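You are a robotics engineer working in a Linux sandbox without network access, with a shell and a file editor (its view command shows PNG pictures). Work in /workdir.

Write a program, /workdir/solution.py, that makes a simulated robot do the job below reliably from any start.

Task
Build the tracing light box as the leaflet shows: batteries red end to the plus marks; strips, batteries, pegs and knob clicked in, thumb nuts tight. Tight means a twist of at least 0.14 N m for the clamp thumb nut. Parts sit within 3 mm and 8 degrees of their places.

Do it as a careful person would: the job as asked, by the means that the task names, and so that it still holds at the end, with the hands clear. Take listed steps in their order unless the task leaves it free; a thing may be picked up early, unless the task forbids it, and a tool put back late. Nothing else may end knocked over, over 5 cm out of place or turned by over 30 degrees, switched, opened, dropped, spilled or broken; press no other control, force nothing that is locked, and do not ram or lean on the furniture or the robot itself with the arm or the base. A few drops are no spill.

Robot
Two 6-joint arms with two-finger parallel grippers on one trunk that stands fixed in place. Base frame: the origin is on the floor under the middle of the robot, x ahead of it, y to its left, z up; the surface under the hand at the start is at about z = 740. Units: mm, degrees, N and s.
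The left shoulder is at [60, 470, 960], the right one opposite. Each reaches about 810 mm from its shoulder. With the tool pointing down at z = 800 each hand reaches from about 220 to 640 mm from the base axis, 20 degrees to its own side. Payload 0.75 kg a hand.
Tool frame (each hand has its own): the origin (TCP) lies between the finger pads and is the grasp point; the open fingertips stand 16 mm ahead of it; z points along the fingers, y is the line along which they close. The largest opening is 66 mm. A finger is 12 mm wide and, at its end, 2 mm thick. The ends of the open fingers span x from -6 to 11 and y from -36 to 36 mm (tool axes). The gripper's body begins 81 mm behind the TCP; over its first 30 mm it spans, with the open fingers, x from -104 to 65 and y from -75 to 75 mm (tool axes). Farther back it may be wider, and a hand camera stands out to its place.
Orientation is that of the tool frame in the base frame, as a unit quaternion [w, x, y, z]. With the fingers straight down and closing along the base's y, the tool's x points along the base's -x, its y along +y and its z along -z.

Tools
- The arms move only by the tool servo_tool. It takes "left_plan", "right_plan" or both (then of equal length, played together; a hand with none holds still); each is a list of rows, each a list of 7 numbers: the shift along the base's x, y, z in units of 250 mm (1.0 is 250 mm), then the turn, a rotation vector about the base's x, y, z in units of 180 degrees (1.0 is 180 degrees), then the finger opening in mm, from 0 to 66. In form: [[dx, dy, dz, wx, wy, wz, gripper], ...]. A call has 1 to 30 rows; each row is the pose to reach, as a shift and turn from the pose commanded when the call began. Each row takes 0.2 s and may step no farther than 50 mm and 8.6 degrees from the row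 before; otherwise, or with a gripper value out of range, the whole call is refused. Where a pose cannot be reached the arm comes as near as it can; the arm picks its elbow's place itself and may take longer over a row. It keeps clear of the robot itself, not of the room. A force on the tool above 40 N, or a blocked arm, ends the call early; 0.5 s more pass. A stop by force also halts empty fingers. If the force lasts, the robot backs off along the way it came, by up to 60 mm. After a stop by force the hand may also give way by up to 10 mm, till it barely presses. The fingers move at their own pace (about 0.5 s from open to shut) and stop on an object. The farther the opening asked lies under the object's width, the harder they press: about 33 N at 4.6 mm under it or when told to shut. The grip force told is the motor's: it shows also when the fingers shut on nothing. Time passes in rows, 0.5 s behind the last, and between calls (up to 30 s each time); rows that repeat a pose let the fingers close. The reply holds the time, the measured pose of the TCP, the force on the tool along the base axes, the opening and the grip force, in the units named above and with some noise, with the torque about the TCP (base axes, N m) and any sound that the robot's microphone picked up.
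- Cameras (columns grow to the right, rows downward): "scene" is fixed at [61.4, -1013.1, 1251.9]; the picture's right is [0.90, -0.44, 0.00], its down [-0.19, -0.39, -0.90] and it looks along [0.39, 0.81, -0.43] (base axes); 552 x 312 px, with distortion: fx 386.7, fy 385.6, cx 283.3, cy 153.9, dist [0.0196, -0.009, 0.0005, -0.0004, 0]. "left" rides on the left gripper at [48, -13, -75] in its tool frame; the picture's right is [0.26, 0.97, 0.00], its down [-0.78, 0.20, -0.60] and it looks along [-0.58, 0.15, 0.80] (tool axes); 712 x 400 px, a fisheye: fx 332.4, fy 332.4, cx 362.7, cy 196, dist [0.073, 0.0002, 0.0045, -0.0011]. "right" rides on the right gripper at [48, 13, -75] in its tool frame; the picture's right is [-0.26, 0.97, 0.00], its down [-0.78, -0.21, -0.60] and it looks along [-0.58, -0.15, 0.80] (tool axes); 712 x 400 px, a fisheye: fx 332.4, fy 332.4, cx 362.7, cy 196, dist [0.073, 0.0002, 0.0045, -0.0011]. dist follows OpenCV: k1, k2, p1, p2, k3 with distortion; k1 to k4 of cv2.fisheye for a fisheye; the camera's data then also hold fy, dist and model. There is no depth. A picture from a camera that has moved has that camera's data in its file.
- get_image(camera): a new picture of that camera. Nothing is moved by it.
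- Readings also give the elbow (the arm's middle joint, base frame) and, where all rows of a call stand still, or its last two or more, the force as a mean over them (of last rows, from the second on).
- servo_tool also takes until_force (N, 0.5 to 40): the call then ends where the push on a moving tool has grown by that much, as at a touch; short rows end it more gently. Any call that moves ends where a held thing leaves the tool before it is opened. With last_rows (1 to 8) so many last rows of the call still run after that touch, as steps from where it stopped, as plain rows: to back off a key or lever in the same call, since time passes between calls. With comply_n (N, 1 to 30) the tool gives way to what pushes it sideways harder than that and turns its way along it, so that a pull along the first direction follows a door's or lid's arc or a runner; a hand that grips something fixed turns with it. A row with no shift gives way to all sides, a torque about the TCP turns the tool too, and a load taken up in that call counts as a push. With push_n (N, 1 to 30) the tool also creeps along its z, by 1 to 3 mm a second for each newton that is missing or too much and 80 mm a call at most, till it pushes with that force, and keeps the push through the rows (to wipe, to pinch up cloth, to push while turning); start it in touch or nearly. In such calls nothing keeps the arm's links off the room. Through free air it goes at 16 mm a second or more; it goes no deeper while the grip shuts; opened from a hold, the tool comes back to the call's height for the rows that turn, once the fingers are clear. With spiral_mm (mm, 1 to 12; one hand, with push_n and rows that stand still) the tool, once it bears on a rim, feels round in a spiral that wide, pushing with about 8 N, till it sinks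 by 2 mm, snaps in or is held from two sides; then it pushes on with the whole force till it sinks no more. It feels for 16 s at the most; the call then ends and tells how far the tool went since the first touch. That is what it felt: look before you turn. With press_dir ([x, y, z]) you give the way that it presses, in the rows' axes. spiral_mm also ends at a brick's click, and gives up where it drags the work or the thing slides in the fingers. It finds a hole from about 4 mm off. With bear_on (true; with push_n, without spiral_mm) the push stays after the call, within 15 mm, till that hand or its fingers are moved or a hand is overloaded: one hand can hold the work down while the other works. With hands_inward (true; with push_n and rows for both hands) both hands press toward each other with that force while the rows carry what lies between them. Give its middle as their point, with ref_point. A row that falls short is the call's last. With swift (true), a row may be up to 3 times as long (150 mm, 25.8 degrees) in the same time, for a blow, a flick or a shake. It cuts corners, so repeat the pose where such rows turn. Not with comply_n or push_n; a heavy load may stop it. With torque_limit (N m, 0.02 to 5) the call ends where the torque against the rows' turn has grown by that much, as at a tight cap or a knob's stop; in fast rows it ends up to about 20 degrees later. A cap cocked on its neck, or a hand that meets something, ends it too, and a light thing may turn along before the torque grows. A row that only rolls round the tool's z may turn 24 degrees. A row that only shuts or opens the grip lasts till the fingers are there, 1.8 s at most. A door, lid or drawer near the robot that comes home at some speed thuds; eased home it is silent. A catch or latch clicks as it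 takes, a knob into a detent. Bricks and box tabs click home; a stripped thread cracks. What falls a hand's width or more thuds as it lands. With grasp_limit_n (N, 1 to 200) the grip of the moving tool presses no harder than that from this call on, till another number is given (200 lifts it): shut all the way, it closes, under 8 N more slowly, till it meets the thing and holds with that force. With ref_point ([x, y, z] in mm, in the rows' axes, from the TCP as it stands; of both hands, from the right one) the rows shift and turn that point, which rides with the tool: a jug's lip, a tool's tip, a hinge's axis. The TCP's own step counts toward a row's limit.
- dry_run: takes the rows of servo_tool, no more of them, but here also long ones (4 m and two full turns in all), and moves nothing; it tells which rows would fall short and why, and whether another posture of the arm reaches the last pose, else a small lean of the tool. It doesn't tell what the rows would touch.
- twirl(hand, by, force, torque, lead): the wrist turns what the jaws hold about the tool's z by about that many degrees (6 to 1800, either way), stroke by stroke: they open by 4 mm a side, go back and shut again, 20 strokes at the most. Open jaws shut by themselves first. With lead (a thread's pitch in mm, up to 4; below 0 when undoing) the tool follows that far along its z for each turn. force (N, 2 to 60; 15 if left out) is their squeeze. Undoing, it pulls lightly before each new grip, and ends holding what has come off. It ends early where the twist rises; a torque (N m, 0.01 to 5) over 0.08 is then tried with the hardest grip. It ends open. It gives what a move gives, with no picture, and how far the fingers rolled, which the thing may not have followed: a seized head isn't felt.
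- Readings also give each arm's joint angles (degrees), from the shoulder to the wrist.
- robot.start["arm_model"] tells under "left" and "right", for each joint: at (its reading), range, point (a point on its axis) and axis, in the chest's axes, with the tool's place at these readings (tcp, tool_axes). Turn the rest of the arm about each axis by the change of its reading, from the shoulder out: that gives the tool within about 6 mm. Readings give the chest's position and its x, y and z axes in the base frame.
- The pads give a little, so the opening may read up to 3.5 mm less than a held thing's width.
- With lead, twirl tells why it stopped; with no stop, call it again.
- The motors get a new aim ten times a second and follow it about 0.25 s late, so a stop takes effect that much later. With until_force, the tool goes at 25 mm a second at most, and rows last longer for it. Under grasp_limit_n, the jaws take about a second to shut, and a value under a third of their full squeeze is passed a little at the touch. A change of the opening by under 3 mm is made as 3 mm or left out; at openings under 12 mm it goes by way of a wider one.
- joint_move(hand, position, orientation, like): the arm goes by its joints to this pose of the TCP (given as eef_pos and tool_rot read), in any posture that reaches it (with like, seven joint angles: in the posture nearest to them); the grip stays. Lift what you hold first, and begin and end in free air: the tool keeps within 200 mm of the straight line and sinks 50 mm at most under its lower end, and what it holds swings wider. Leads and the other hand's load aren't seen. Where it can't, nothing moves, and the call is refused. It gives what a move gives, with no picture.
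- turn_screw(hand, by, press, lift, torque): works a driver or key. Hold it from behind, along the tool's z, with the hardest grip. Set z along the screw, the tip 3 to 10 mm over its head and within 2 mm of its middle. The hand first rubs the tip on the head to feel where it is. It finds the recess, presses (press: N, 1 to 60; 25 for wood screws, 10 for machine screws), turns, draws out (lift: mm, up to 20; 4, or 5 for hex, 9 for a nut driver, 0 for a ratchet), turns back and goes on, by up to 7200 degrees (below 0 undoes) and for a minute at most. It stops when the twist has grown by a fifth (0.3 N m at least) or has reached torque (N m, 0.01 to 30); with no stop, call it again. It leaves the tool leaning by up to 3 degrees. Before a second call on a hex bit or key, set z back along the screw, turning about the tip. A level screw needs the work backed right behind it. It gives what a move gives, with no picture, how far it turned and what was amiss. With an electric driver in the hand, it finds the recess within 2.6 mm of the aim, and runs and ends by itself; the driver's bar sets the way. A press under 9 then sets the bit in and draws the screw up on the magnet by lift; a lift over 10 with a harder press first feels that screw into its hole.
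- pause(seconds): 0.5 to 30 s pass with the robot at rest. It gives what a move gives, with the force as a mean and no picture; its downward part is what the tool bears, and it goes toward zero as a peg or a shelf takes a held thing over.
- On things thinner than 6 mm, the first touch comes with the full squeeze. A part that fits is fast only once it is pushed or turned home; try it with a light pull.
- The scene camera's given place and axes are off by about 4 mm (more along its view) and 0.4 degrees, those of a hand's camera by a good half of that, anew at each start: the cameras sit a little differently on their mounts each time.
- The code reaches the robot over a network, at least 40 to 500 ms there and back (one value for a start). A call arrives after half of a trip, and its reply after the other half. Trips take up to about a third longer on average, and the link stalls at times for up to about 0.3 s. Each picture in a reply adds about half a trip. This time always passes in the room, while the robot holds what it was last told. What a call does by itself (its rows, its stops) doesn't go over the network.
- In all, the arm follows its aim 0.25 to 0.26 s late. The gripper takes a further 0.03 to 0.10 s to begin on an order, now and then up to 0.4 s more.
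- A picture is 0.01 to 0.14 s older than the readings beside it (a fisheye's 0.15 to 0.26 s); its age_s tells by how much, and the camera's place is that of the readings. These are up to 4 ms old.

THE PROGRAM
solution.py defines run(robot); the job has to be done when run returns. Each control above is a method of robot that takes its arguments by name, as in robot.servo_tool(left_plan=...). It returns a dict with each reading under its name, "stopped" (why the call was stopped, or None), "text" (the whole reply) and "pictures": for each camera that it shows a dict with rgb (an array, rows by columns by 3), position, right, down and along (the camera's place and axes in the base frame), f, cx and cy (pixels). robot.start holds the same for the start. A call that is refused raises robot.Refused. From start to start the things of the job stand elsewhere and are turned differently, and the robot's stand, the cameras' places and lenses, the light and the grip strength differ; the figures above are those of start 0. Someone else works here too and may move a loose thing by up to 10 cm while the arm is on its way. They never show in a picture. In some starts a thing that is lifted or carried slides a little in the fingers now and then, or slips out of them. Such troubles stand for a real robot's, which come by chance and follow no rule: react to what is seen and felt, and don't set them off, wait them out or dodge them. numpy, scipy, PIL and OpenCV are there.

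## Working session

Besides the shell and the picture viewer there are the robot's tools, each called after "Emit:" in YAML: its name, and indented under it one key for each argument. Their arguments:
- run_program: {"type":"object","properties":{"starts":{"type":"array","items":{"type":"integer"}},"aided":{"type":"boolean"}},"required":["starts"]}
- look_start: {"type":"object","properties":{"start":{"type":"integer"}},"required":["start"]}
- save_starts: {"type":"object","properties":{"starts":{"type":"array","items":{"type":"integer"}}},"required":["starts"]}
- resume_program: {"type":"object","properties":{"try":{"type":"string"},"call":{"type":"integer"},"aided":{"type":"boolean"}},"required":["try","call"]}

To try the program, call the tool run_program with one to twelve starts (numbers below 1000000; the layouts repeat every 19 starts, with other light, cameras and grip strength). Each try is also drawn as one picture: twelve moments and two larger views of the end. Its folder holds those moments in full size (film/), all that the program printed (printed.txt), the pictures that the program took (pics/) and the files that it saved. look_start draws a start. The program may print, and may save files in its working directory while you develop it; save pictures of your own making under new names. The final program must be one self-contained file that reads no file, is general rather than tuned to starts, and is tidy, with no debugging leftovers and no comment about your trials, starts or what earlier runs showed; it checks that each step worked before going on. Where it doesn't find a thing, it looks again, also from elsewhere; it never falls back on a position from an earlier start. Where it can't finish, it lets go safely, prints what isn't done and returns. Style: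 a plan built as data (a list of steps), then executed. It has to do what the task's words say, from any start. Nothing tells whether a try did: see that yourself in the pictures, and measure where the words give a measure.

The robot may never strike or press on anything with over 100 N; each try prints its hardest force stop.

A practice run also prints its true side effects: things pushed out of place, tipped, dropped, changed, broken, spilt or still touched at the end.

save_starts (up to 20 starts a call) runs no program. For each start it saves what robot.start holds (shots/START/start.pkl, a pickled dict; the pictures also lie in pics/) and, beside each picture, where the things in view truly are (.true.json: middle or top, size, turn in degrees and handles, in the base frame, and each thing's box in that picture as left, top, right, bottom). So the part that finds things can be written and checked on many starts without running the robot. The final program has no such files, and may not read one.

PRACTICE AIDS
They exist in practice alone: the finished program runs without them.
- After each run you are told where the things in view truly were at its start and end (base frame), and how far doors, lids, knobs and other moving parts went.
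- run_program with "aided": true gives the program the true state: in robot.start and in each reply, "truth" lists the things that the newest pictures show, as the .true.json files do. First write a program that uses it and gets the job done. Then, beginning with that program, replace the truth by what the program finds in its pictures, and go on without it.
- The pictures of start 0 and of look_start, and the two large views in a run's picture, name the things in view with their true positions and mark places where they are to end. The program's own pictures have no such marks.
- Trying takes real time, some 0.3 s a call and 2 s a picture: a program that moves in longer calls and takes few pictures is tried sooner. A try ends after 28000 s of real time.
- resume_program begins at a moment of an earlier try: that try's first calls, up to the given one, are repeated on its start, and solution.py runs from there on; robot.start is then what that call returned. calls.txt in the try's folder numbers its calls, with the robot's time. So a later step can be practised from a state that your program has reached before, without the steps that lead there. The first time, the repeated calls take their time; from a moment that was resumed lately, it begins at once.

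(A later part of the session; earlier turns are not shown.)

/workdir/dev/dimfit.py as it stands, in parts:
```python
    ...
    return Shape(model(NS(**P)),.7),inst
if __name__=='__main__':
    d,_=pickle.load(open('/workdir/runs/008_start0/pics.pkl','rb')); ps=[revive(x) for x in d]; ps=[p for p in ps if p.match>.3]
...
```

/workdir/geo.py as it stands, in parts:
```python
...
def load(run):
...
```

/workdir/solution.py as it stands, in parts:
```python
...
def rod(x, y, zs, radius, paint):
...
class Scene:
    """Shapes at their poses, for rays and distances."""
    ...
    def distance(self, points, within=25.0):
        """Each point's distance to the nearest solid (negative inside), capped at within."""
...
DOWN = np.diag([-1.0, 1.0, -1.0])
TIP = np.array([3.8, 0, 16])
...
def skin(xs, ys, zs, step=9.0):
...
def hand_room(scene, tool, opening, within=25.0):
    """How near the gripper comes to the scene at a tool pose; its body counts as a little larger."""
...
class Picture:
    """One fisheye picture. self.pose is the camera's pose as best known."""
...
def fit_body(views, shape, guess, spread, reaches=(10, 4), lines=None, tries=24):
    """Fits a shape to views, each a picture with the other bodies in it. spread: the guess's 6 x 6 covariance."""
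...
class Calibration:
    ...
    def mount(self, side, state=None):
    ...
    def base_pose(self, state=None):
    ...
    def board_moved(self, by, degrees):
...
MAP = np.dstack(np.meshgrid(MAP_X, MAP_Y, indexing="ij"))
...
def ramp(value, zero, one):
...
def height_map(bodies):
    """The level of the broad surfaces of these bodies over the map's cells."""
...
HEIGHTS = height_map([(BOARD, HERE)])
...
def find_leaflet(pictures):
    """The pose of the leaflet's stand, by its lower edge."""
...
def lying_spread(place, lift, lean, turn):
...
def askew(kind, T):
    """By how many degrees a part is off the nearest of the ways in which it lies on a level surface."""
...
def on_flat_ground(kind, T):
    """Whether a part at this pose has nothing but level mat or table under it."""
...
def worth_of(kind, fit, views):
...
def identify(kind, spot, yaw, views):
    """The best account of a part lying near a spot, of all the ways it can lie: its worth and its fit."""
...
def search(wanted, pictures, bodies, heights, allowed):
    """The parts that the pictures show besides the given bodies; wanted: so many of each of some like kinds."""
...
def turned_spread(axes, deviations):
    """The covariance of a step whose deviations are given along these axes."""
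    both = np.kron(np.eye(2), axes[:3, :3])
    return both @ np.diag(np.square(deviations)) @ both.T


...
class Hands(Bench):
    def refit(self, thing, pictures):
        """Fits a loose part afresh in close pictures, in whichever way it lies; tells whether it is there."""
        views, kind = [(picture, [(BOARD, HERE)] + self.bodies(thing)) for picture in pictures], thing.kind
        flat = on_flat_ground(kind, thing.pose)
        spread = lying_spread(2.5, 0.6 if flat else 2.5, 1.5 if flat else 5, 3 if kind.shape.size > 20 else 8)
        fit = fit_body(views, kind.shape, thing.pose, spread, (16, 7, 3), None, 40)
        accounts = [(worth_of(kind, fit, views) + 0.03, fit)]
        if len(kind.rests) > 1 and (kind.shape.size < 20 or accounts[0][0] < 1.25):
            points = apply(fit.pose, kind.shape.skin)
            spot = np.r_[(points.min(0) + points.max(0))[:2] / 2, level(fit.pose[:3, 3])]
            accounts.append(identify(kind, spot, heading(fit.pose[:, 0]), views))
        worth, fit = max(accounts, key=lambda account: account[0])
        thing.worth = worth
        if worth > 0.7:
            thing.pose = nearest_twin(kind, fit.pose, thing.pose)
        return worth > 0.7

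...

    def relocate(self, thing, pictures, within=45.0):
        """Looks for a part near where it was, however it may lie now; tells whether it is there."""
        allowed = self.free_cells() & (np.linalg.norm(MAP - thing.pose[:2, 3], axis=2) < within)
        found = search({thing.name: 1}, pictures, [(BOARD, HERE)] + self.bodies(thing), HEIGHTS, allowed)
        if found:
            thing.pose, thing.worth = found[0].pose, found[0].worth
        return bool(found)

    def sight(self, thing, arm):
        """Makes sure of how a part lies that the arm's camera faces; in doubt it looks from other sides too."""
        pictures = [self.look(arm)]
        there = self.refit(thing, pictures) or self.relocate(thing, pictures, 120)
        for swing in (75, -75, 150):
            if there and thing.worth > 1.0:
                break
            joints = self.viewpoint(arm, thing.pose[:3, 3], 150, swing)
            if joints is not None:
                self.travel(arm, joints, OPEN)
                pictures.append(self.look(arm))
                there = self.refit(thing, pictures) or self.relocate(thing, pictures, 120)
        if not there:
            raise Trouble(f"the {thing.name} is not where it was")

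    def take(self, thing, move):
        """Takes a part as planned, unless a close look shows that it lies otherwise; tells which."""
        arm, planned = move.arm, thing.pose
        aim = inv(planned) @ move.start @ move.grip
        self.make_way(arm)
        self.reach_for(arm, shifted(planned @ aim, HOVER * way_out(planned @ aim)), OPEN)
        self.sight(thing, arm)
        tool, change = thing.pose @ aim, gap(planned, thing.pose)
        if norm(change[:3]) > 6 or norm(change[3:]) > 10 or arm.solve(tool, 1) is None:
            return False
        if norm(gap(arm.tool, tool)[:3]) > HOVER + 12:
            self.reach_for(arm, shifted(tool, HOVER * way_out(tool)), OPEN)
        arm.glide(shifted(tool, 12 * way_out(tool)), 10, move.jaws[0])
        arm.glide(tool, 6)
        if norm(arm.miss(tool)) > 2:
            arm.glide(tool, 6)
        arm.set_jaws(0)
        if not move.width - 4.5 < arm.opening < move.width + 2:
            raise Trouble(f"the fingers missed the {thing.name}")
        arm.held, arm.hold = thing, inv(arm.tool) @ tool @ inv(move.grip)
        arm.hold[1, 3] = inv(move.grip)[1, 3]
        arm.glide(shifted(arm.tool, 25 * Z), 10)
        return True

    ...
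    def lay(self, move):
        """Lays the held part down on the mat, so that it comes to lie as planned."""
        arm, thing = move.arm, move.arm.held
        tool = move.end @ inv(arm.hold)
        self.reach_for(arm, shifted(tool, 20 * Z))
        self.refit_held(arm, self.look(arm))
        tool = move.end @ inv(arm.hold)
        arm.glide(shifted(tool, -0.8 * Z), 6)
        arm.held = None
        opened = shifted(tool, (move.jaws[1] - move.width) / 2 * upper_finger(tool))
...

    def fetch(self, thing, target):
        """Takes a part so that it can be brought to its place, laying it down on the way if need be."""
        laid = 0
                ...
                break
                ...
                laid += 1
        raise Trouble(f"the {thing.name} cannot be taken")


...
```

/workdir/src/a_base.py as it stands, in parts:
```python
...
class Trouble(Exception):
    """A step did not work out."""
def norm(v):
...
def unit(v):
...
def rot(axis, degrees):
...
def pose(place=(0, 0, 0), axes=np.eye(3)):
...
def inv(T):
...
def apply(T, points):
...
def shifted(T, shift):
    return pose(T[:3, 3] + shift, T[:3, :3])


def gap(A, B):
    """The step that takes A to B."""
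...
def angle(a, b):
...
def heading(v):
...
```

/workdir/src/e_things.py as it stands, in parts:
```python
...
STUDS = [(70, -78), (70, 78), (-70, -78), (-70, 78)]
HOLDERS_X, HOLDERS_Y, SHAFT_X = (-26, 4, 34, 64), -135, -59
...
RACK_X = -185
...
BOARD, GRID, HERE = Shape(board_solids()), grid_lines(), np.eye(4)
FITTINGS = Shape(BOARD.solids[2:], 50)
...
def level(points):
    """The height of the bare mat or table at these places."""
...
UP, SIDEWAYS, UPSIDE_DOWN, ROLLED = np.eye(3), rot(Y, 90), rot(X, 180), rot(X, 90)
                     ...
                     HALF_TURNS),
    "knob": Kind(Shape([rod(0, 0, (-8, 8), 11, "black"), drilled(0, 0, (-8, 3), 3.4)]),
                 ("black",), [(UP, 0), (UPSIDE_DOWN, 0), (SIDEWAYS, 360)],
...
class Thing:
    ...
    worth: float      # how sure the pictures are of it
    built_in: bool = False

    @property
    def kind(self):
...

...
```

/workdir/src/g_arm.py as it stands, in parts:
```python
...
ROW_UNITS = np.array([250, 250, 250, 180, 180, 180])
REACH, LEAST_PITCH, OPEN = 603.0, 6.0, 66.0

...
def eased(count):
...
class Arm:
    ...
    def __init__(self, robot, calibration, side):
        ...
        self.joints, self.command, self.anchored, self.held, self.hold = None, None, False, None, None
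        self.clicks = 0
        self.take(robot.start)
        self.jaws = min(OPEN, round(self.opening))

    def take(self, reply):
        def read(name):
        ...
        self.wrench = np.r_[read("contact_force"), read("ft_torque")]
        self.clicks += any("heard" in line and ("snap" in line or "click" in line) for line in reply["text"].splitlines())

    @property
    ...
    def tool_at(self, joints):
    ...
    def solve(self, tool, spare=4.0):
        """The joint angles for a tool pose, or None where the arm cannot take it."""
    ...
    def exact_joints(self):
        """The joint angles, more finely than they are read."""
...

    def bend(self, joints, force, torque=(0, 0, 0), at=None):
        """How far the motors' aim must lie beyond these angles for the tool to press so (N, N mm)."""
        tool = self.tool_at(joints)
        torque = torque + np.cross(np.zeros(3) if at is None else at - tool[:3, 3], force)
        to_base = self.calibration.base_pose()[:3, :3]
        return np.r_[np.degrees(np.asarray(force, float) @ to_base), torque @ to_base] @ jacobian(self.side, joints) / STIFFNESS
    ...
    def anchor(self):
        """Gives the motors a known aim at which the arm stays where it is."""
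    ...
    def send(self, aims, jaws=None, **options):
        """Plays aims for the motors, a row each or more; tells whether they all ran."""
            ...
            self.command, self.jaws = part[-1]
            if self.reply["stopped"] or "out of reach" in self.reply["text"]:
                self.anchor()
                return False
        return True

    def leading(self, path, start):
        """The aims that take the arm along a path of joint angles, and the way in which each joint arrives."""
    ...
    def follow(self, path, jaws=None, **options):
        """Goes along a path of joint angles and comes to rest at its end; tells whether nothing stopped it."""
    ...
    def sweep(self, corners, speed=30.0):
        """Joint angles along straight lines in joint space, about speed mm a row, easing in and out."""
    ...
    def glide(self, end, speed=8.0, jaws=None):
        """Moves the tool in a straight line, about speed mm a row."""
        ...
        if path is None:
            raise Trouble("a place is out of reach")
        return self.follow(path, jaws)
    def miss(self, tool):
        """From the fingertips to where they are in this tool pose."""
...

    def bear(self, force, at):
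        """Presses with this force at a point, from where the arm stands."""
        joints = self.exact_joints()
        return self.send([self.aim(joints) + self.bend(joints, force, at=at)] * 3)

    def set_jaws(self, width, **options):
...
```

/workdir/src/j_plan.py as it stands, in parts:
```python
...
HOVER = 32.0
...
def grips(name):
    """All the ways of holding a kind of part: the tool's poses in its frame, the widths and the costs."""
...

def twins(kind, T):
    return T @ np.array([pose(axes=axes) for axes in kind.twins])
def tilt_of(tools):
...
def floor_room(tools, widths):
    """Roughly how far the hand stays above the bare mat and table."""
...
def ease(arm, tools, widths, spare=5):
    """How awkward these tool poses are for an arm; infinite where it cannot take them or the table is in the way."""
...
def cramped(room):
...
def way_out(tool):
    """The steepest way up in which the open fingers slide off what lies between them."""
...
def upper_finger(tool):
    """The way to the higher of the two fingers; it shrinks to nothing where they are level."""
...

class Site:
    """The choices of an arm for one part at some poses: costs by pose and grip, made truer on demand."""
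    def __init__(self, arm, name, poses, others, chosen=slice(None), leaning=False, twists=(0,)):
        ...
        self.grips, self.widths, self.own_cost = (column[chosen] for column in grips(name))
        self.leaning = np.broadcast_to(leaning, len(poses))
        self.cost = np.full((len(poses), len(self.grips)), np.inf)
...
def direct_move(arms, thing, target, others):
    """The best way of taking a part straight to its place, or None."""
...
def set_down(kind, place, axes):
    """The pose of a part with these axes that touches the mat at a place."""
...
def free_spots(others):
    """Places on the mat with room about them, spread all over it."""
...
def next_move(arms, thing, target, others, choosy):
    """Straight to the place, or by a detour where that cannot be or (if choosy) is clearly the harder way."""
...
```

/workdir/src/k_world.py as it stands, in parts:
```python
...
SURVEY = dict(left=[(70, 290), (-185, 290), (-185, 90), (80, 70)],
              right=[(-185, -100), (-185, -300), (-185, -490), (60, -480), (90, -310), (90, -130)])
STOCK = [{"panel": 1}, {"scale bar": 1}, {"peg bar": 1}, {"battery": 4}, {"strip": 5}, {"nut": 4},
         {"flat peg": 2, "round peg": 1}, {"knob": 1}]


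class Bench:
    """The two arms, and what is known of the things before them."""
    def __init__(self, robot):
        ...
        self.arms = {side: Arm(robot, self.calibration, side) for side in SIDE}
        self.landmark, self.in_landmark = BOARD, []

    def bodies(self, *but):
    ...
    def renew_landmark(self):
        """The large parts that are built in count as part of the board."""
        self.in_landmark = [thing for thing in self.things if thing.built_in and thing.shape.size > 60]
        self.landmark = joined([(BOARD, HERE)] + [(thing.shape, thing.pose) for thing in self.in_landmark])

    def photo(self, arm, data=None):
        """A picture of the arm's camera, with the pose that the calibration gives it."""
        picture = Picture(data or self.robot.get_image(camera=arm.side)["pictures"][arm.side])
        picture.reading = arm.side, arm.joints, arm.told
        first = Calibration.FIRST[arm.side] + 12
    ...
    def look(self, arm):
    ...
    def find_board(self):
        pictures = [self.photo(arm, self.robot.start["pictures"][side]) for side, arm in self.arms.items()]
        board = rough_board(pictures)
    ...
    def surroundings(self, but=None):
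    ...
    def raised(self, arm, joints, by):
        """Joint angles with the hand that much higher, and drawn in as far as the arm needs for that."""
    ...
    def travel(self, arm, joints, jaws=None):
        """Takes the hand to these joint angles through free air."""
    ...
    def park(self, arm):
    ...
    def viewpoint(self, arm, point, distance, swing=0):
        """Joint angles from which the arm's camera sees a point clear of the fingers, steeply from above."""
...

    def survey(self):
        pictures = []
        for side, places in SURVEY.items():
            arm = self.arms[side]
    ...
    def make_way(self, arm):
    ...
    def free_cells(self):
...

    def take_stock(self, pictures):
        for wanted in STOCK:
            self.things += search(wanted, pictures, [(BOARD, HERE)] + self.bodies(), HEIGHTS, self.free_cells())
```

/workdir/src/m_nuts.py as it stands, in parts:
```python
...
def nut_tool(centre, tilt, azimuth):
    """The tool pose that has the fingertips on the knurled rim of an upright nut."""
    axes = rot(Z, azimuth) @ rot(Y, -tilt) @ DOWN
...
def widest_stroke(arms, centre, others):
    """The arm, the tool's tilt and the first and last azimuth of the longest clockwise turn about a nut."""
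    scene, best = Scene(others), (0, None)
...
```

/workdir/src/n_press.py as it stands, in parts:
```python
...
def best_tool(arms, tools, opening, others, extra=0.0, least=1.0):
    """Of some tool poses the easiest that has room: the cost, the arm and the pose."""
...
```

```bash
cd /workdir; rm src/n_press.py src/m_nuts.py
python - <<'E'
def sub(f,a,b,n=1):
    s=open('/workdir/src/'+f).read(); assert a in s,(f,a); open('/workdir/src/'+f,'w').write(s.replace(a,b) if n==0 else s.replace(a,b,n))
sub('a_base.py','''    return pose(T[:3, 3] + shift, T[:3, :3])
''','''    return pose(shift) @ T


def swung(T, centre, degrees):
    """T turned about the vertical through a point."""
    return pose(centre, rot(Z, degrees)) @ pose(-centre) @ T
''')
sub('e_things.py','rod(0, 0, (-8, 8), 11, "black")','rod(0, 0, (-8, 8), 10.8, "black")')
sub('e_things.py','''    built_in: bool = False
''','''    built_in: bool = False
    clicked: bool = False
''')
# arm
sub('g_arm.py','''        self.clicks = 0
''','''        self.shunned = {}    # for a kind of part, the added cost of grips that have failed
''')
sub('g_arm.py','''        self.clicks += any("heard" in line and ("snap" in line or "click" in line) for line in reply["text"].splitlines())
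''','''        self.listen(reply)

    def listen(self, reply):
        sounds = " ".join(line for line in reply["text"].splitlines() if "heard" in line)
        self.clicked |= "snap" in sounds or "click" in sounds
''')
sub('g_arm.py','''        self.take(robot.start)
''','''        self.clicked = False
        self.take(robot.start)
''')
sub('g_arm.py','''            if self.reply["stopped"] or "out of reach" in self.reply["text"]:
                self.anchor()
                return False
        return True
''','''            halted = self.reply["stopped"] or "out of reach" in self.reply["text"]
            if halted:
                self.anchor()
            if self.held and self.jaws == 0 and self.opening < EMPTY:
                raise Trouble(f"the {self.held.name} slipped out of the fingers")
            if halted:
                return False
        return True
''')
sub('g_arm.py','REACH, LEAST_PITCH, OPEN = 603.0, 6.0, 66.0','REACH, LEAST_PITCH, OPEN, EMPTY = 603.0, 6.0, 66.0, 2.0')
sub('g_arm.py','''    def bear(self, force, at):
        """Presses with this force at a point, from where the arm stands."""
        joints = self.exact_joints()
        return self.send([self.aim(joints) + self.bend(joints, force, at=at)] * 3)
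''','''    def relax(self):
        """Lets the arm stop pressing on whatever it touches."""
        self.send([self.aim(self.exact_joints())] * 2)

    def rock(self, tool, radius, rows, force=0.0, at=None):
        """Circles the tool about a pose, in circles that die down, and presses down with a force at a point."""
        k = np.arange(1, rows + 1)
        radii = radius * np.minimum(np.minimum(4 * k / rows, 1), 2.4 * (1 - k / rows))
        circles = radii[:, None] * np.c_[np.cos(0.9 * k), np.sin(0.9 * k), 0 * k]
        path = self.leeway(np.array([shifted(tool, shift) for shift in circles]))[0]
        aims = self.leading(path, self.exact_joints())[0] + [self.aim(path[-1])] * 2
        return self.send(np.array(aims) + self.bend(path[-1], -force * Z, at=at))
''')
sub('g_arm.py','''    def bend(self, joints, force, torque=(0, 0, 0), at=None):
        """How far the motors' aim must lie beyond these angles for the tool to press so (N, N mm)."""
        tool = self.tool_at(joints)
        torque = torque + np.cross(np.zeros(3) if at is None else at - tool[:3, 3], force)
''','''    def bend(self, joints, force, at=None):
        """How far the motors' aim must lie beyond these angles for the tool to press with a force at a point."""
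        torque = np.cross(np.zeros(3) if at is None else at - self.tool_at(joints)[:3, 3], force)
''')
# planning
sub('j_plan.py','''        self.leaning = np''','''        self.own_cost = self.own_cost + arm.shunned.get(name, np.zeros(len(grips(name)[0])))[chosen]
        self.leaning = np''')
sub('j_plan.py','''def twins(kind, T):''','''def shun(arm, name, grip):
    """Makes a grip that has failed, and those much like it, dearer."""
    tools = grips(name)[0]
    like = (np.einsum("gij,ij->g", tools[:, :3, :3], grip[:3, :3]) > 2.97) & (np.linalg.norm(tools[:, :3, 3] - grip[:3, 3], axis=1) < 8)
    arm.shunned[name] = arm.shunned.get(name, 0) + 0.7 * like


def twins(kind, T):''')
sub('j_plan.py','''class Site:''','''def best_tool(arms, tools, opening, others, onward, extra=0.0):
    """Of some tool poses, the easiest that has room and from which the arm can go on by a shift: arm and pose."""
    arms, scene, best = list(arms), Scene(others), (np.inf, None, None)
    costs = np.array([np.maximum(ease(arm, tools, opening), ease(arm, shifted(tools, onward), opening, 2)) + extra for arm in arms])
    for a, k in zip(*np.unravel_index(np.argsort(costs, axis=None)[:600], costs.shape)):
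        if costs[a, k] >= best[0]:
            break
        room = hand_room(scene, tools[k], opening, 4)
        if room > 0.6 and costs[a, k] + cramped(room) < best[0]:
            best = costs[a, k] + cramped(room), arms[a], tools[k]
    if best[1] is None:
        raise Trouble("there is no room for the fingers")
    return best[1:]


class Site:''')
# bench
sub('k_world.py','''              right=[(-185, -100), (-185, -300), (-185, -490), (60, -480), (90, -310), (90, -130)])
''','''              right=[(-185, -100), (-185, -300), (-185, -490), (60, -480), (90, -310), (90, -130)])
SECOND_SURVEY = dict(left=[(160, 420), (-60, 440), (-230, 420), (-60, 200), (-230, 190), (-60, 0), (140, 170)],
                     right=[(140, -30), (-60, -150), (-230, 0), (-230, -200), (-230, -400), (-60, -380), (-60, -580), (170, -560), (170, -380), (150, -220)])
''')
sub('k_world.py','self.landmark, self.in_landmark = BOARD, []','self.landmark, self.in_landmark, self.heights, self.duds = BOARD, [], HEIGHTS, []')
sub('k_world.py','''for thing in self.in_landmark])
''','''for thing in self.in_landmark])
        self.heights = height_map([(self.landmark, HERE)])
''')
sub('k_world.py','''        picture = Picture(data or self.robot.get_image(camera=arm.side)["pictures"][arm.side])
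''','''        reply = reply or self.robot.get_image(camera=arm.side)
        arm.listen(reply)
        picture = Picture(reply["pictures"][arm.side])
''')
sub('k_world.py','def photo(self, arm, data=None)','def photo(self, arm, reply=None)')
sub('k_world.py','[self.photo(arm, self.robot.start["pictures"][side]) for side, arm in self.arms.items()]','[self.photo(arm, self.robot.start) for arm in self.arms.values()]')
sub('k_world.py','''    def survey(self):
        pictures = []
        for side, places in SURVEY.items():''','''    def survey(self, round_trip):
        pictures = []
        for side, places in round_trip.items():''')
sub('k_world.py','''    def take_stock(self, pictures):
        for wanted in STOCK:
            self.things += search(wanted, pictures, [(BOARD, HERE)] + self.bodies(), HEIGHTS, self.free_cells())
''','''    def missing(self):
        """For each group of like kinds, how many of each have not been found."""
        names = [thing.name for thing in self.things]
        groups = [{name: count - names.count(name) for name, count in group.items() if count > names.count(name)} for group in STOCK]
        return [group for group in groups if group]

    def take_stock(self, pictures):
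        """Finds what is missing; places where a closer look showed nothing come last."""
        allowed = self.free_cells()
        for duds in (self.duds, [])[not self.duds:]:
            for wanted in self.missing():
                near = [np.linalg.norm(MAP - dud.pose[:2, 3], axis=2) < 15 for dud in duds if dud.name in wanted]
                self.things += search(wanted, pictures, [(BOARD, HERE)] + self.bodies(), self.heights, allowed & ~np.any(near, axis=0))
''')
E
cat > src/l_hands.py <<'E'
# ----------------------------------------------------------------------------------------------
# Taking, carrying and putting down
# ----------------------------------------------------------------------------------------------

def turned_spread(axes, deviations):
    """The covariance of a step whose deviations are given along these axes."""
    both = np.kron(np.eye(2), axes[:3, :3])
    return both @ np.diag(np.square(deviations)) @ both.T


def nearest_twin(kind, T, like):
    return max(twins(kind, T), key=lambda twin: np.trace(twin[:3, :3].T @ like[:3, :3]))


class Hands(Bench):

    def refit(self, thing, pictures):
        """Fits a loose part afresh in close pictures, in whichever way it lies; tells whether it is there."""
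        views, kind = [(picture, [(BOARD, HERE)] + self.bodies(thing)) for picture in pictures], thing.kind
        flat = on_flat_ground(kind, thing.pose)
        spread = lying_spread(2.5, 0.6 if flat else 2.5, 1.5 if flat else 5, 3 if kind.shape.size > 20 else 8)
        fit = fit_body(views, kind.shape, thing.pose, spread, (16, 7, 3), None, 40)
        accounts = [(worth_of(kind, fit, views) + 0.03, fit)]
        if len(kind.rests) > 1 and (kind.shape.size < 20 or accounts[0][0] < 1.25):
            points = apply(fit.pose, kind.shape.skin)
            spot = np.r_[(points.min(0) + points.max(0))[:2] / 2, level(fit.pose[:3, 3]) if flat else points[:, 2].min()]
            accounts.append(identify(kind, spot, heading(fit.pose[:, 0]), views))
        thing.worth, fit = max(accounts, key=lambda account: account[0])
        if thing.worth > 0.7:
            thing.pose = nearest_twin(kind, fit.pose, thing.pose)
        trace("refit", thing, pictures[-1])
        return thing.worth > 0.7

    def refit_held(self, arm):
        """Looks how the part sits in the fingers, and gives its pose."""
        picture = self.look(arm)
        tool = picture.pose @ inv(self.calibration.mount(arm.side))
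        views, shape = [(picture, [(BOARD, HERE)] + self.bodies(arm.held))], arm.held.shape
        fit, slid = (fit_body(views, shape, tool @ arm.hold, turned_spread(tool, deviations), reaches, None, 40) for deviations, reaches
                     in (((1.2, 0.3, 1.2, 0.4, 3, 0.6), (14, 6, 3)), ((4, 0.5, 4, 1, 10, 1.5), (30, 12, 5, 3))))
        if slid.match > fit.match + 0.08:
            fit = slid
        trace("held", arm, fit, picture, fit is slid)
        if fit.match > 0.25:
            arm.hold = inv(tool) @ fit.pose
        return tool @ arm.hold

    def reach_for(self, arm, tool, jaws=None):
        joints = arm.solve(tool, 0)
        if joints is None:
            raise Trouble("a place is out of reach")
        if not (self.travel(arm, joints, jaws) or self.travel(arm, joints, jaws)):
            raise Trouble("the way is blocked")

    def relocate(self, thing, pictures, within):
        """Looks for a part near where it was, however it may lie now; tells whether it is there."""
        allowed = self.free_cells() & (np.linalg.norm(MAP - thing.pose[:2, 3], axis=2) < within)
        found = search({thing.name: 1}, pictures, [(BOARD, HERE)] + self.bodies(thing), self.heights, allowed)
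        if found:
            thing.pose, thing.worth = found[0].pose, found[0].worth
        trace("relocate", thing, pictures[-1], bool(found))
        return bool(found)

    def sight(self, thing, arm):
        """Makes sure of how a part lies that the arm's camera faces; in doubt it looks from other sides too."""
        pictures = [self.look(arm)]
        there = self.refit(thing, pictures) or self.relocate(thing, pictures, 130)
        for swing in (75, -75, 150):
            if there and thing.worth > 1.0:
                break
            joints = self.viewpoint(arm, thing.pose[:3, 3], 150 if there else 230, swing)
            if joints is not None:
                self.travel(arm, joints, OPEN)
                pictures.append(self.look(arm))
                there = self.refit(thing, pictures) or self.relocate(thing, pictures, 130)
        if not there:
            self.things.remove(thing)
            self.duds.append(thing)
            raise Trouble(f"the {thing.name} is not where it was")

    def take(self, thing, move):
        """Takes a part as planned, unless a close look shows that it lies otherwise; tells which."""
        arm, planned = move.arm, thing.pose
        aim = inv(planned) @ move.start @ move.grip
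        self.make_way(arm)
        self.reach_for(arm, shifted(planned @ aim, HOVER * way_out(planned @ aim)), OPEN)
        self.sight(thing, arm)
        tool, change = thing.pose @ aim, gap(planned, thing.pose)
        if norm(change[:3]) > 6 or norm(change[3:]) > 10 or arm.solve(tool, 1) is None:
            return False
        if norm(gap(arm.tool, tool)[:3]) > HOVER + 12:
            self.reach_for(arm, shifted(tool, HOVER * way_out(tool)), OPEN)
        self.last_move = move
        for _ in range(3):
            arm.glide(shifted(tool, 12 * way_out(tool)), 10, move.jaws[0])
            arm.glide(tool, 6)
            if norm(arm.miss(tool)) > 1.8:
                arm.glide(tool, 6)
            if norm(arm.miss(tool)) < 2.6:
                break
        trace("miss", arm.miss(tool))
        arm.set_jaws(0)
        if not move.width - 4.5 < arm.opening < move.width + 2:
            arm.set_jaws(max(move.jaws[0], arm.opening + 6))
            raise Trouble(f"the fingers missed the {thing.name}")
        arm.held, arm.hold = thing, inv(arm.tool) @ tool @ inv(move.grip)
        arm.hold[1, 3] = inv(move.grip)[1, 3]
        arm.glide(shifted(arm.tool, 25 * Z), 10)
        return True

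    def let_go(self, arm, jaws):
        """Opens the fingers and draws them up off the part."""
        arm.relax()
        if arm.held:
            arm.held.pose, arm.held = arm.tool @ arm.hold, None
        arm.set_jaws(jaws)
        self.withdraw(arm)

    def withdraw(self, arm):
        arm.glide(shifted(arm.tool, 14 * way_out(arm.tool)), 7)
        arm.follow(arm.sweep([self.raised(arm, arm.exact_joints(), 16)], 8))
        arm.set_jaws(OPEN)

    def lay(self, move):
        """Lays the held part down on the mat, so that it comes to lie as planned."""
        arm, thing = move.arm, move.arm.held
        self.reach_for(arm, shifted(move.end @ inv(arm.hold), 20 * Z))
        self.refit_held(arm)
        tool = move.end @ inv(arm.hold)
        arm.glide(shifted(tool, -0.8 * Z), 6)
        arm.held, thing.pose = None, move.lying
        opened = shifted(tool, (move.jaws[1] - move.width) / 2 * upper_finger(tool))
        arm.glide(opened, 6, move.jaws[1])
        if askew(thing.kind, move.end) > 5:
            arm.glide(shifted(opened, 16 * unit(-tool[:3, 2] * (1, 1, 0.3))), 4)
        self.withdraw(arm)
        self.sight(thing, arm)

    def fetch(self, thing, target):
        """Takes a part so that it can be brought to its place, laying it down on the way if need be."""
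        laid = 0
        for _ in range(9):
            move = next_move(self.arms.values(), thing, target, self.surroundings(thing), laid < 2)
            trace("move", thing, move)
            if move is None:
                break
            if self.take(thing, move):
                if move.lying is None:
                    return move
                self.lay(move)
                laid += 1
        raise Trouble(f"the {thing.name} cannot be taken")

    def put_aside(self, arm):
        """Lays the held part on a free spot of the mat, just as it is held."""
        thing, others = arm.held, self.surroundings(arm.held)
        self.travel(arm, self.raised(arm, arm.exact_joints(), 25))
        held, scene = self.refit_held(arm), Scene([(FITTINGS, HERE)] + others[2:])
        poses = np.array([set_down(thing.kind, spot, rot(Z, turn) @ held[:3, :3])
                          for spot in free_spots([(FITTINGS, HERE)] + others[2:]) for turn in np.arange(0, 360, 20)])
        crowded = np.array([10 * ramp(scene.distance(apply(T, thing.shape.skin[::3]), 15).min(), 15, 0) for T in poses])
        tools = poses @ inv(arm.hold)
        tools[:, 2, 3] += np.maximum(1.5 - floor_room(tools, arm.opening + 12), 0)
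        tool = best_tool([arm], tools, arm.opening + 12, others, 20 * Z, crowded + tools[:, 2, 3] / 5)[1]
        self.reach_for(arm, shifted(tool, 20 * Z))
        arm.glide(tool, 6)
        self.let_go(arm, arm.opening + 12)

    def recover(self, thing):
        """Frees the hands after a trouble, and looks where the part has got to."""
        for arm in self.arms.values():
            if arm.held and arm.opening > EMPTY:
                self.put_aside(arm)
            elif arm.held:
                arm.held.pose, arm.held = arm.tool @ arm.hold, None
            if arm.jaws < OPEN:
                self.let_go(arm, min(arm.opening + 10, OPEN))
        self.calibration.board_moved(1.5, 0.3)
        if thing in self.things:
            point = np.r_[thing.pose[:2, 3], min(thing.pose[2, 3], 30)]
            for arm in sorted(self.arms.values(), key=lambda arm: -arm.leeway(pose(point, DOWN))[1]):
                joints = self.viewpoint(arm, point, 190)
                if joints is not None:
                    self.make_way(arm)
                    self.travel(arm, joints, OPEN)
                    return self.sight(thing, arm)

    def choose(self, name, target):
        """The loose part of a kind that is best taken next; if none is known, it is looked for."""
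        for round_trip in (SECOND_SURVEY, SURVEY, None):
            loose = [thing for thing in self.things if thing.name == name and not thing.built_in]
            if loose or round_trip is None:
                break
            self.take_stock(self.survey(round_trip))
            trace("stock", self)
        if not loose:
            raise Trouble(f"no {name} can be found")

        def effort(thing):
            move = direct_move(self.arms.values(), thing, target, self.surroundings(thing))
            return (move.cost if move else 20) + 6 * ramp(thing.worth, 1.1, 0.6) - 30 * (thing is self.begun)
        self.begun = loose[0] if len(loose) == 1 else min(loose, key=effort)
        return self.begun
E
cat > src/m_seat.py <<'E'
# ----------------------------------------------------------------------------------------------
# Building parts in
# ----------------------------------------------------------------------------------------------

@dataclass
class Seat:
    """Heights of a part above its place."""
    entry: float      # where it first meets its guides
    guided: float     # where they surely hold it
    rest: float       # where it stays until it is pressed home
    clicks: bool = False


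SEATS = {"battery": Seat(14.6, 6.5, 3.4, True), "strip": Seat(8.3, 4.0, 1.2, True), "panel": Seat(17.9, 4.0, 0),
         "scale bar": Seat(13.9, 4.0, 0), "peg bar": Seat(13.9, 4.0, 0), "nut": Seat(6.0, 8.0, 4.0),
         "round peg": Seat(6.7, 5.0, 2.5, True), "flat peg": Seat(6.7, 5.0, 2.5, True), "knob": Seat(10.0, 6.0, 1.2, True)}


def astray(kind, T, place):
    """How far a part is beside its place, how far its highest point is above where it belongs, and its turn."""
    step = gap(place, nearest_twin(kind, T, place))
    if kind.round:
        step[3:] -= place[:3, 2] * (step[3:] @ place[:3, 2])
    offsets = step[:3] + np.cross(np.radians(step[3:]), kind.shape.skin @ place[:3, :3].T)
    return norm(step[:2]), offsets[:, 2].max(), norm(step[3:])


def in_guides(thing, T, place):
    beside, above, turn = astray(thing.kind, T, place)
    return beside < (1.6 if thing.name == "nut" else 2.5) and above < SEATS[thing.name].guided + 0.5 and turn < (10 if thing.shape.size < 20 else 6)


def finger_tools(point):
    """Tool poses in which the lowest edge of the shut fingers' end lies on a point."""
    turns = [rot(Z, azimuth) @ rot(Y, -tilt) @ DOWN @ rot(Z, roll) for tilt, azimuth, roll
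             in itertools.product(np.arange(0, 58, 4), np.arange(0, 360, 10), (0, 90, 180, 270))]
    return np.array([pose(point - axes @ (TIP - (4.8, 2.1, 0) * np.clip(axes[2] / 0.1, -1, 1)), axes) for axes in turns])


class Fitter(Hands):

    def feel_in(self, arm, place):
        """Lowers the held part into its guides, rocking it where it meets them."""
        seat, tool = SEATS[arm.held.name], place @ inv(arm.hold)
        if hand_room(Scene(self.surroundings(arm.held)), shifted(tool, seat.rest * Z), arm.opening, 4) < -2.5:
            raise Trouble(f"the {arm.held.name} has slid too far in the fingers")
        arm.glide(shifted(tool, (seat.entry + 2.5) * Z), 6)
        height, rocked = seat.entry + 2, 0
        while rocked < 3 and not arm.clicked:
            aim = shifted(tool, max(height - 5, seat.rest - 2.5) * Z)
            arm.glide(aim, 3)
            before, height = height, -arm.miss(tool)[2]
            if height > seat.rest + 1.2 and before - height < 2.8 or arm.held.name == "nut":
                arm.rock(shifted(tool, max(height - 4.5, seat.rest - 2.5) * Z), 3.0, 24)
                height, rocked = -arm.miss(tool)[2], rocked + 1
            trace("feel", arm, tool, rocked)
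            if height < seat.rest + 1.2 or rocked and height < seat.guided:
                break

    def push(self, arm, tool, point, forces, radius, lowest):
        """Presses down harder and harder until a click is heard, or the hand is that far above the tool pose."""
        for force in forces:
            height = -arm.miss(tool)[2]
            if arm.clicked or height < lowest or not arm.rock(shifted(tool, height * Z), radius, 12, force, point):
                break
            trace("push", arm, tool, force)
        self.calibration.board_moved(0.5, 0.1)

    def insert(self, arm, place):
        """Brings the held part into its guides, and pushes it home as far as the grip allows."""
        thing, seat = arm.held, SEATS[arm.held.name]
        self.reach_for(arm, shifted(place, (seat.entry + 8) * Z) @ inv(arm.hold))
        for _ in range(5):
            self.refit_held(arm)
            arm.clicked = False
            self.feel_in(arm, place)
            self.calibration.board_moved(0.3, 0.05)
            if seat.clicks and thing.shape.size < 20:
                self.push(arm, place @ inv(arm.hold), place[:3, 3], (7,), 1.5, seat.rest + 0.5)
            if arm.clicked or in_guides(thing, self.refit_held(arm), place):
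                if seat.clicks:
                    self.push(arm, place @ inv(arm.hold), place[:3, 3], (9, 14, 19), 1.0, -0.8)
                thing.clicked = arm.clicked
                return
            trace("astray", astray(thing.kind, arm.tool @ arm.hold, place))
            arm.glide(shifted(arm.tool, max(seat.entry + 7 - gap(place, arm.tool @ arm.hold)[2], 5) * Z), 5)
        raise Trouble(f"the {thing.name} does not go into its place")

    def inspect(self, thing, place, arm):
        """Looks whether a part that has been let go sits in its guides."""
        picture, seat = self.look(arm), SEATS[thing.name]
        views = [(picture, [(BOARD, HERE)] + self.bodies(thing))]
        guess = shifted(place, (0 if thing.clicked else seat.rest) * Z)
        fits = [fit_body(views, thing.shape, T, lying_spread(1.2, 2, lean, lean), (14, 6, 3), None, 40)
                for T, lean in ((guess, min(60 / thing.shape.size, 3)), (thing.pose, 4))]
        fit = fits[fits[1].match > fits[0].match + 0.05]
        thing.pose, thing.worth = fit.pose, worth_of(thing.kind, fit, views)
        trace("inspect", thing, picture, astray(thing.kind, fit.pose, place), fit.match)
        if not (thing.clicked or thing.worth > 0.6 and in_guides(thing, fit.pose, place)):
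            raise Trouble(f"the {thing.name} does not sit in its place")

    def press_home(self, thing, place):
        """Presses on a part with the shut fingers until it clicks."""
        point = np.r_[place[:2, 3], apply(place, thing.shape.skin)[:, 2].max() + SEATS[thing.name].rest]
        arm, tool = best_tool(self.arms.values(), finger_tools(point), 0, self.surroundings(thing), 14 * Z)
        self.make_way(arm)
        self.reach_for(arm, shifted(tool, 14 * Z), 0)
        self.look(arm)
        arm.clicked = False
        for _ in range(4):
            arm.glide(shifted(tool, 5 * Z), 5)
            arm.glide(shifted(tool, -1.5 * Z), 3)
            if norm(arm.miss(tool)[:2]) < 1.4:
                break
        self.push(arm, tool, point, (9, 15, 21, 27, 33), 1.5, -SEATS[thing.name].rest - 2.5)
        self.let_go(arm, 0)
        thing.clicked = arm.clicked
        self.inspect(thing, place, arm)

    def set_in(self, thing, place):
        """Brings a part to its place."""
        if not in_guides(thing, thing.pose, place):
            move = self.fetch(thing, place)
            self.insert(move.arm, move.end)
            self.let_go(move.arm, move.jaws[1])
            self.inspect(thing, place, move.arm)

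    def click_in(self, thing, place):
        self.set_in(thing, place)
        for _ in range(3):
            if not thing.clicked:
                self.press_home(thing, place)
        if not thing.clicked:
            raise Trouble(f"the {thing.name} does not click in")
E
cat > src/n_nuts.py <<'E'
# ----------------------------------------------------------------------------------------------
# Turning the thumb nuts, and sliding the board
# ----------------------------------------------------------------------------------------------

PITCH, NUT_JAWS, TIGHT = 1.0, 33.0, 0.2
HANDY_DISTANCE = 465.0


def nut_tool(centre, tilt, azimuth):
    """The tool pose that has the fingertips on the knurled rim of an upright nut."""
    axes = rot(Z, azimuth) @ rot(Y, -tilt) @ DOWN
    return pose(centre + (4.8 * np.sin(np.radians(abs(tilt))) - 2.0) * Z - axes @ TIP, axes)


def widest_stroke(arms, centre, others):
    """The arm, the tool's tilt and the first and last azimuth of the longest clockwise turn about a nut."""
    scene, best = Scene(others), (0, None)
    for arm, tilt in itertools.product(arms, np.arange(0, 51, 5)):
        azimuths = np.arange(-240, 241, 6)
        tools = np.array([nut_tool(centre, tilt, azimuth) for azimuth in azimuths])
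        joints, leeway = arm.leeway(tools)
        fine = (leeway > 9) & (np.abs(np.diff(joints, axis=0, prepend=joints[:1])).max(1) < 20)
        if fine.sum() * 6 - tilt > best[0]:
            fine[fine] = [hand_room(scene, tool, NUT_JAWS, 3) > 0.6 for tool in tools[fine]]
            runs, count = ndimage.label(fine)
            for run in (azimuths[runs == k + 1] for k in range(count)):
                cut = max(np.ptp(run) - 240, 0) / 2
                best = max(best, (np.ptp(run) - 2 * cut - tilt, (arm, tilt, run[-1] - cut, run[0] + cut)), key=lambda entry: entry[0])
    if best[1] is None:
        raise Trouble("there is no room to turn the nut")
    return best[1]


class Builder(Fitter):

    def start_thread(self, arm, centre):
        """Gives the held nut its first turn, bearing down on it lightly."""
        tool, scene, path = shifted(arm.tool, -2.5 * Z), Scene(self.surroundings(arm.held)), []
        for turn in np.arange(0, -181, -7):
            joints = arm.solve(swung(tool, centre, turn), 2)
            if joints is None or hand_room(scene, swung(arm.tool, centre, turn), NUT_JAWS, 3) < 0:
                break
            path.append(joints)
        trace("first turn", 7 * len(path))
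        if path:
            arm.follow(path)

    def stroke(self, arm, centre, tilt, first, last):
        """Grips the nut, turns it, opens and goes back; tells whether it was too tight for that."""
        count = int((first - last) / 16) + 2
        shares = np.r_[0, (eased(count) + np.arange(1, count + 1) / count) / 2]
        path = arm.leeway(np.array([nut_tool(centre, tilt, first + (last - first) * u) for u in shares]))[0]
        there, back = arm.leading(path[1:], path[0])[0], arm.leading(path[-2::-1], path[-1])[0]
        jaws = [0] * (count + 2) + [NUT_JAWS] * (count + 2)
        if arm.send([arm.command] + there + [there[-1]] * 2 + back + [back[-1]], jaws, swift=True, torque_limit=TIGHT):
            return False
        arm.set_jaws(NUT_JAWS)
        arm.follow(path[np.abs(path - arm.joints).sum(1).argmin()::-1].repeat(2, axis=0))
        return True

    def nut_height(self, arm, thing, place):
        """How far above its place the arm's camera sees a nut."""
        self.calibration.board_moved(0.7, 0.15)
        picture = self.look(arm)
        views = [(picture, [(BOARD, HERE)] + self.bodies(thing))]
        fit = fit_body(views, thing.shape, shifted(place, (thing.pose - place)[2, 3] * Z), lying_spread(0.3, 2, 0.5, 0.1), (14, 6, 3))
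        thing.pose, thing.worth = fit.pose, worth_of(thing.kind, fit, views)
        trace("nut", thing, picture, fit.match)
        if thing.worth < 0.5:
            raise Trouble("the nut has come off its stud")
        return fit.pose[2, 3] - place[2, 3]

    def tighten(self, thing, place):
        """Turns a nut down its stud until it sits on the bar and resists."""
        centre, height = place[:3, 3], gap(place, thing.pose)[2]
        arm, tilt, first, last = widest_stroke(self.arms.values(), centre + 0.5 * Z, self.surroundings(thing))
        trace("strokes", arm.side, tilt, first, last)
        self.make_way(arm)
        self.reach_for(arm, shifted(nut_tool(centre + height * Z, tilt, first), 18 * Z), NUT_JAWS)
        height, turns, resisted, seated = self.nut_height(arm, thing, place), 0.0, 0, 0.0
        arm.glide(nut_tool(centre + height * Z, tilt, first), 6)
        while resisted < 2 and seated < 2.5:
            held_back = self.stroke(arm, centre + max(height, 0.3) * Z, tilt, first, last)
            turn = (first - last) / 360
            turns, thing.pose = turns + turn, shifted(place, max(height - PITCH * turn, 0) * Z)
            height = self.nut_height(arm, thing, place)
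            trace("stroke", arm, held_back)
            if height < 1.0:
                resisted, seated = resisted + held_back, seated + turn
            if turns > 13 or turns > 4.5 and height > 5:
                self.let_go(arm, NUT_JAWS)
                thing.pose = shifted(thing.pose, 3 * Z)
                raise Trouble("the nut does not go down its stud")
        self.let_go(arm, NUT_JAWS)

    def screw_on(self, thing, place):
        if not in_guides(thing, thing.pose, place):
            move = self.fetch(thing, place)
            self.insert(move.arm, move.end)
            self.start_thread(move.arm, place[:3, 3])
            self.let_go(move.arm, move.jaws[1])
            self.inspect(thing, place, move.arm)
        self.tighten(thing, place)

    def slide_board(self, distance):
        """Slides the board by its rack until the box stands this far ahead of the robot."""
        before = self.calibration.base_pose()
        shift = before[:3, 0] * (distance - inv(before)[0, 3]) * (1, 1, 0)
        ys, turns = np.arange(-66, 67, 6), [rot(Z, yaw) @ rot(Y, tilt) @ DOWN for yaw in (90, -90) for tilt in np.arange(-40, 41, 5)]
        tools = np.array([pose((RACK_X, y, 1.6 + 4.8 * abs(axes[2, 0])) - axes @ TIP, axes) for y in ys for axes in turns])
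        arm, tool = best_tool(self.arms.values(), tools, 32, self.surroundings(), shift, np.repeat(np.abs(ys + 40) / 25, len(turns)))
        self.make_way(arm)
        self.reach_for(arm, shifted(tool, 22 * Z), 32)
        self.look(arm)
        arm.glide(tool, 6)
        arm.set_jaws(0)
        start, end, force = arm.tool, shifted(tool, shift), 10.0
        for _ in range(24):
            left = arm.miss(end) * (1, 1, 0)
            if left @ unit(shift) < 6 or not 15 < arm.opening < 23:
                break
            aim = shifted(end, min(norm(left), 12) * unit(left) - left)
            joints = arm.leeway(aim)[0]
            arm.send([arm.aim(joints) + arm.bend(joints, force * unit(left), apply(aim, TIP))] * 4)
            force = np.clip(force + 0.5 * (7 - (left - arm.miss(end)) @ unit(left)), 4, 26)
            trace("slide", arm, end, force)
        arm.relax()
        self.calibration.state[36:38] -= (apply(arm.tool, TIP) - apply(start, TIP))[:2]
        self.calibration.board_moved(7, 2)
        self.let_go(arm, 32)
        for point in ((-110, -90, 0), (-60, 40, 0)):
            joints = self.viewpoint(arm, np.array(point, float), 230)
            if joints is not None:
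                self.travel(arm, joints)
                self.look(arm)
        change = self.calibration.base_pose() @ inv(before)
        self.leaflet = change @ self.leaflet
        for thing in self.things:
            if level(thing.pose[:3, 3]) < 0:
                thing.pose = change @ thing.pose
        trace("board", inv(self.calibration.base_pose())[:3, 3], heading(inv(self.calibration.base_pose())[:, 0]))
        if abs(inv(self.calibration.base_pose())[0, 3] - distance) > 18:
            raise Trouble("the board has not slid far enough")

    def get_bearings(self):
        for arm in self.arms.values():
            arm.anchor()
        pictures = self.find_board() + self.survey(SURVEY)
        self.home = inv(self.calibration.base_pose())[0, 3]
        leaflet = find_leaflet(pictures)
        self.leaflet = self.leaflet if leaflet is None else leaflet
        self.take_stock(pictures)
        if self.missing():
            self.take_stock(pictures + self.survey(SECOND_SURVEY))
        trace("stock", self)

    def draw_board_near(self):
        self.slide_board(HANDY_DISTANCE)

    def push_board_back(self):
        self.slide_board(self.home)

    def clear_hands(self):
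        for arm in self.arms.values():
            self.park(arm)
E
cat > src/p_plan.py <<'E'
# ----------------------------------------------------------------------------------------------
# The plan
# ----------------------------------------------------------------------------------------------

@dataclass
class Step:
    title: str
    action: callable
    part: str = None
    place: np.ndarray = None


PLAN = [
    Step("find the box and the parts", Builder.get_bearings),
    Step("draw the board within easy reach", Builder.draw_board_near),
    *[Step(f"click in battery {k + 1}", Builder.click_in, "battery", pose((x, HOLDERS_Y, 20.4), ROLLED))
      for k, x in enumerate(HOLDERS_X[::-1])],
    *[Step(f"click in LED strip {k + 1}", Builder.click_in, "strip", pose((0, y, 16.6))) for k, y in enumerate((0, 29, -29, 58, -58))],
    Step("lay on the diffuser panel", Builder.set_in, "panel", pose((0, 0, 31.6))),
    Step("put the scale bar on the near studs", Builder.set_in, "scale bar", pose((-70, 0, 37.5))),
    Step("put the peg bar on the far studs", Builder.set_in, "peg bar", pose((70, 0, 37.5))),
    *[Step(f"screw on thumb nut {k + 1}", Builder.screw_on, "nut", pose((x, y, 47.6))) for k, (x, y) in enumerate(STUDS)],
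    Step("click in the round peg", Builder.click_in, "round peg", pose((70, 0, 47.3))),
    *[Step(f"click in flat peg {k + 1}", Builder.click_in, "flat peg", pose((70, y, 47.3))) for k, y in enumerate((40, -40))],
    Step("click on the knob", Builder.click_in, "knob", pose((SHAFT_X, HOLDERS_Y, 24))),
    Step("push the board back", Builder.push_board_back),
    Step("take the hands away", Builder.clear_hands),
]
TRIES = 7


def carry_out(builder, step):
    """Does one step, beginning anew after a trouble; gives the last trouble if it could not be done."""
    trouble = builder.begun = None
    for arm in builder.arms.values():
        arm.shunned = {}
    for _ in range(TRIES):
        try:
            if trouble:
                builder.recover(builder.begun)
            if step.part is None:
                step.action(builder)
                return None
            thing, builder.last_move = builder.choose(step.part, step.place), None
            step.action(builder, thing, step.place)
            thing.pose, thing.built_in = step.place, True
            builder.renew_landmark()
            return None
        except (Trouble, builder.robot.Refused) as error:
            trace("TROUBLE", error)
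            trouble = error
            if builder.last_move:
                shun(builder.last_move.arm, step.part, builder.last_move.grip)
    return trouble


def run(robot):
    builder = Builder(robot)
    for k, step in enumerate(PLAN):
        trouble = carry_out(builder, step)
        if trouble:
            for last in PLAN[-2:]:
                carry_out(builder, last)
            print(f"Stopped, as {trouble}. Not done: " + "; ".join(left.title for left in PLAN[k:-2] or [step]))
            return
    print("The light box is built.")
E
python - <<'E'
s=open('/workdir/src/k_world.py').read()
s=s.replace('''HEIGHTS, []
''','''HEIGHTS, []
        self.home = self.begun = self.last_move = None
''',1)
open('/workdir/src/k_world.py','w').write(s)
E
cat > dev/trace.py <<'E'
import pickle,os,glob,time as _time,traceback
np.set_printoptions(precision=1,suppress=True,linewidth=200)
PICS=[]; LOG=open('log.txt','w',buffering=1); STATE={}
def said(r): return ' '.join(l for l in r['text'].split('\n') if l and not l.startswith(('left_','right_','chest','time','truth','left joints allow','right joints allow','stops so far')))[:170]
class Rec:
    def __init__(s,robot,offset=0): s.r=robot; s.start=robot.start; s.Refused=robot.Refused; s.n=offset; s.t=robot.start['time']
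    def __getattr__(s,n):
        f=getattr(s.r,n)
        def g(**k):
            try: r=f(**k)
            except s.Refused as e: log('REFUSED',n,str(e)[:150]); raise
            s.n+=1; s.t=r.get('time',s.t)
            if n!='get_image' and said(r) or 'heard' in r['text']: log('  >',said(r))
            return r
        return g
def log(*a): r=STATE['robot']; print(f'{r.t:.0f}#{r.n}',*a,file=LOG)
def lie(t): return f'{t.name} {t.pose[:3,3]} t{angle(t.pose[:3,2],Z):.0f} w{t.worth:.2f}'
def note(p,name,T,text): p.held=(name,T); p.note=text; return f'p{PICS.index(p) if p in PICS else -1} m{p.match:.2f}'
def trace(what,*a):
    if what in('refit','relocate'): log(what,lie(a[0]),note(a[1],a[0].name,a[0].pose,f'{what} {a[0].worth:.2f}'),*a[2:])
    elif what=='held':
        arm,fit,p,slid=a; g=gap(arm.hold,inv(p.pose@inv(arm.calibration.mount(arm.side)))@fit.pose); log('held %.2f'%fit.match,g,'SLID'*slid,note(p,arm.held.name,fit.pose,'held %.2f'%fit.match),'o',arm.opening)
    elif what=='move':
        t,m=a; log('move',lie(t),None if m is None else f'{m.arm.side} c{m.cost:.1f} tilt{tilt_of(m.start@m.grip):.0f}/{tilt_of(m.end@m.grip):.0f} w{m.width} j{m.jaws[0]:.0f}/{m.jaws[1]:.0f} tip{apply(m.grip,TIP)}'+('' if m.lying is None else f' LAY{m.lying[:2,3]} lean{askew(t.kind,m.end):.0f}'))
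    elif what in('feel','push','slide'): log(what,'%.0f'%a[2],-a[0].miss(a[1]),'F%.0f'%a[0].wrench[2],a[0].opening)
    elif what=='inspect': log(what,np.array(a[2]),'w%.2f f%.2f'%(a[0].worth,a[3]),note(a[1],a[0].name,a[0].pose,'insp %.2f'%a[0].worth))
    elif what=='nut': log(what,a[0].pose[:3,3],'w%.2f f%.2f'%(a[0].worth,a[2]),note(a[1],'nut',a[0].pose,'nut'))
    elif what=='stroke':
        if a[1]: log('held back')
    elif what=='astray': log(what,np.array(a[0]))
    elif what=='stock': log(what,'missing',a[0].missing(),'weak',[lie(t) for t in a[0].things if t.worth<.95 and not t.built_in])
    else: log(what,*a)
def keep(b,k):
    pickle.dump(dict(cal=b.calibration.__dict__,things=[t.__dict__ for t in b.things],duds=[t.__dict__ for t in b.duds],leaflet=b.leaflet,home=b.home,n=b.robot.n,arms={s:dict(command=a.command,jaws=a.jaws,anchored=a.anchored) for s,a in b.arms.items()}),open(f'ck{k}.pkl','wb'))
def restore(b,f):
    d=pickle.load(open(f,'rb')); b.calibration.__dict__.update(d['cal']); b.things=[Thing(**t) for t in d['things']]; b.duds=[Thing(**t) for t in d['duds']]; b.leaflet=d['leaflet']; b.home=d['home']; b.robot.n=d['n']
    for s,a in b.arms.items(): a.__dict__.update(d['arms'][s])
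    b.renew_landmark()
_look=Bench.look
def _l(s,arm):
    p=_look(s,arm)
    for q in PICS[-45:-30]: q.paints=None
    PICS.append(p); p.time=s.robot.t
    if p.match<.3: log('NOREG p%d %.2f'%(len(PICS)-1,p.match))
    return p
Bench.look=_l
def dump(b):
    os.makedirs('pk',exist_ok=True)
    for i,p in enumerate(PICS):
        if p is not None:
            d=dict(p.__dict__); d['image']=d['paints']=None; d['free']=np.packbits(d['free']); d['rgb']=cv2.imencode('.png',d['rgb'])[1]; pickle.dump(d,open(f'pk/{i}.pkl','wb')); PICS[i]=None
def run(robot):
    robot=STATE['robot']=Rec(robot); b=Builder(robot); first=0; out=[]
    if RESUME: first=RESUME[1]; restore(b,glob.glob(f'/workdir/runs/{RESUME[0]}/ck{first}.pkl')[0])
    try:
        for k,step in list(enumerate(PLAN))[first:LAST]:
            keep(b,k); log('=====',k,step.title); t0=robot.t; trouble=carry_out(b,step); dump(b)
            if trouble: print('FAILED',k,step.title,trouble); break
        else: print('done')
    except Exception: log(traceback.format_exc()); print('CRASH',traceback.format_exc()[-300:])
    finally: dump(b)
E
cat > build.py <<'E'
import glob,sys,re
def source(strip=False):
    s='\n\n'.join(open(f).read().rstrip()+'\n' for f in sorted(glob.glob('/workdir/src/*.py')))
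    return re.sub(r'(?m)^ *trace\(.*\n','',s) if strip else s
if __name__=='__main__':
    # build.py final | build.py LAST [RUN STEP]
    a=sys.argv[1:]
    if a[0]=='final': s=source(True)
    else:
        s=source()+f'\n\nLAST={a[0]}\nRESUME={(a[1],int(a[2])) if len(a)>2 else None}\n'+open('/workdir/dev/trace.py').read()
        if len(a)>2:
            import pickle; print('resume at call',pickle.load(open(f'/workdir/runs/{a[1]}/ck{a[2]}.pkl','rb'))['n'])
    open('/workdir/solution.py','w').write(s)
    compile(s,'solution.py','exec')
E
python build.py 99; python -c "import pyflakes" 2>&1; cd /tmp && python /workdir/solution.py
```

```text
Traceback (most recent call last):
  File "<string>", line 1, in <module>
    import pyflakes
ModuleNotFoundError: No module named 'pyflakes'
```

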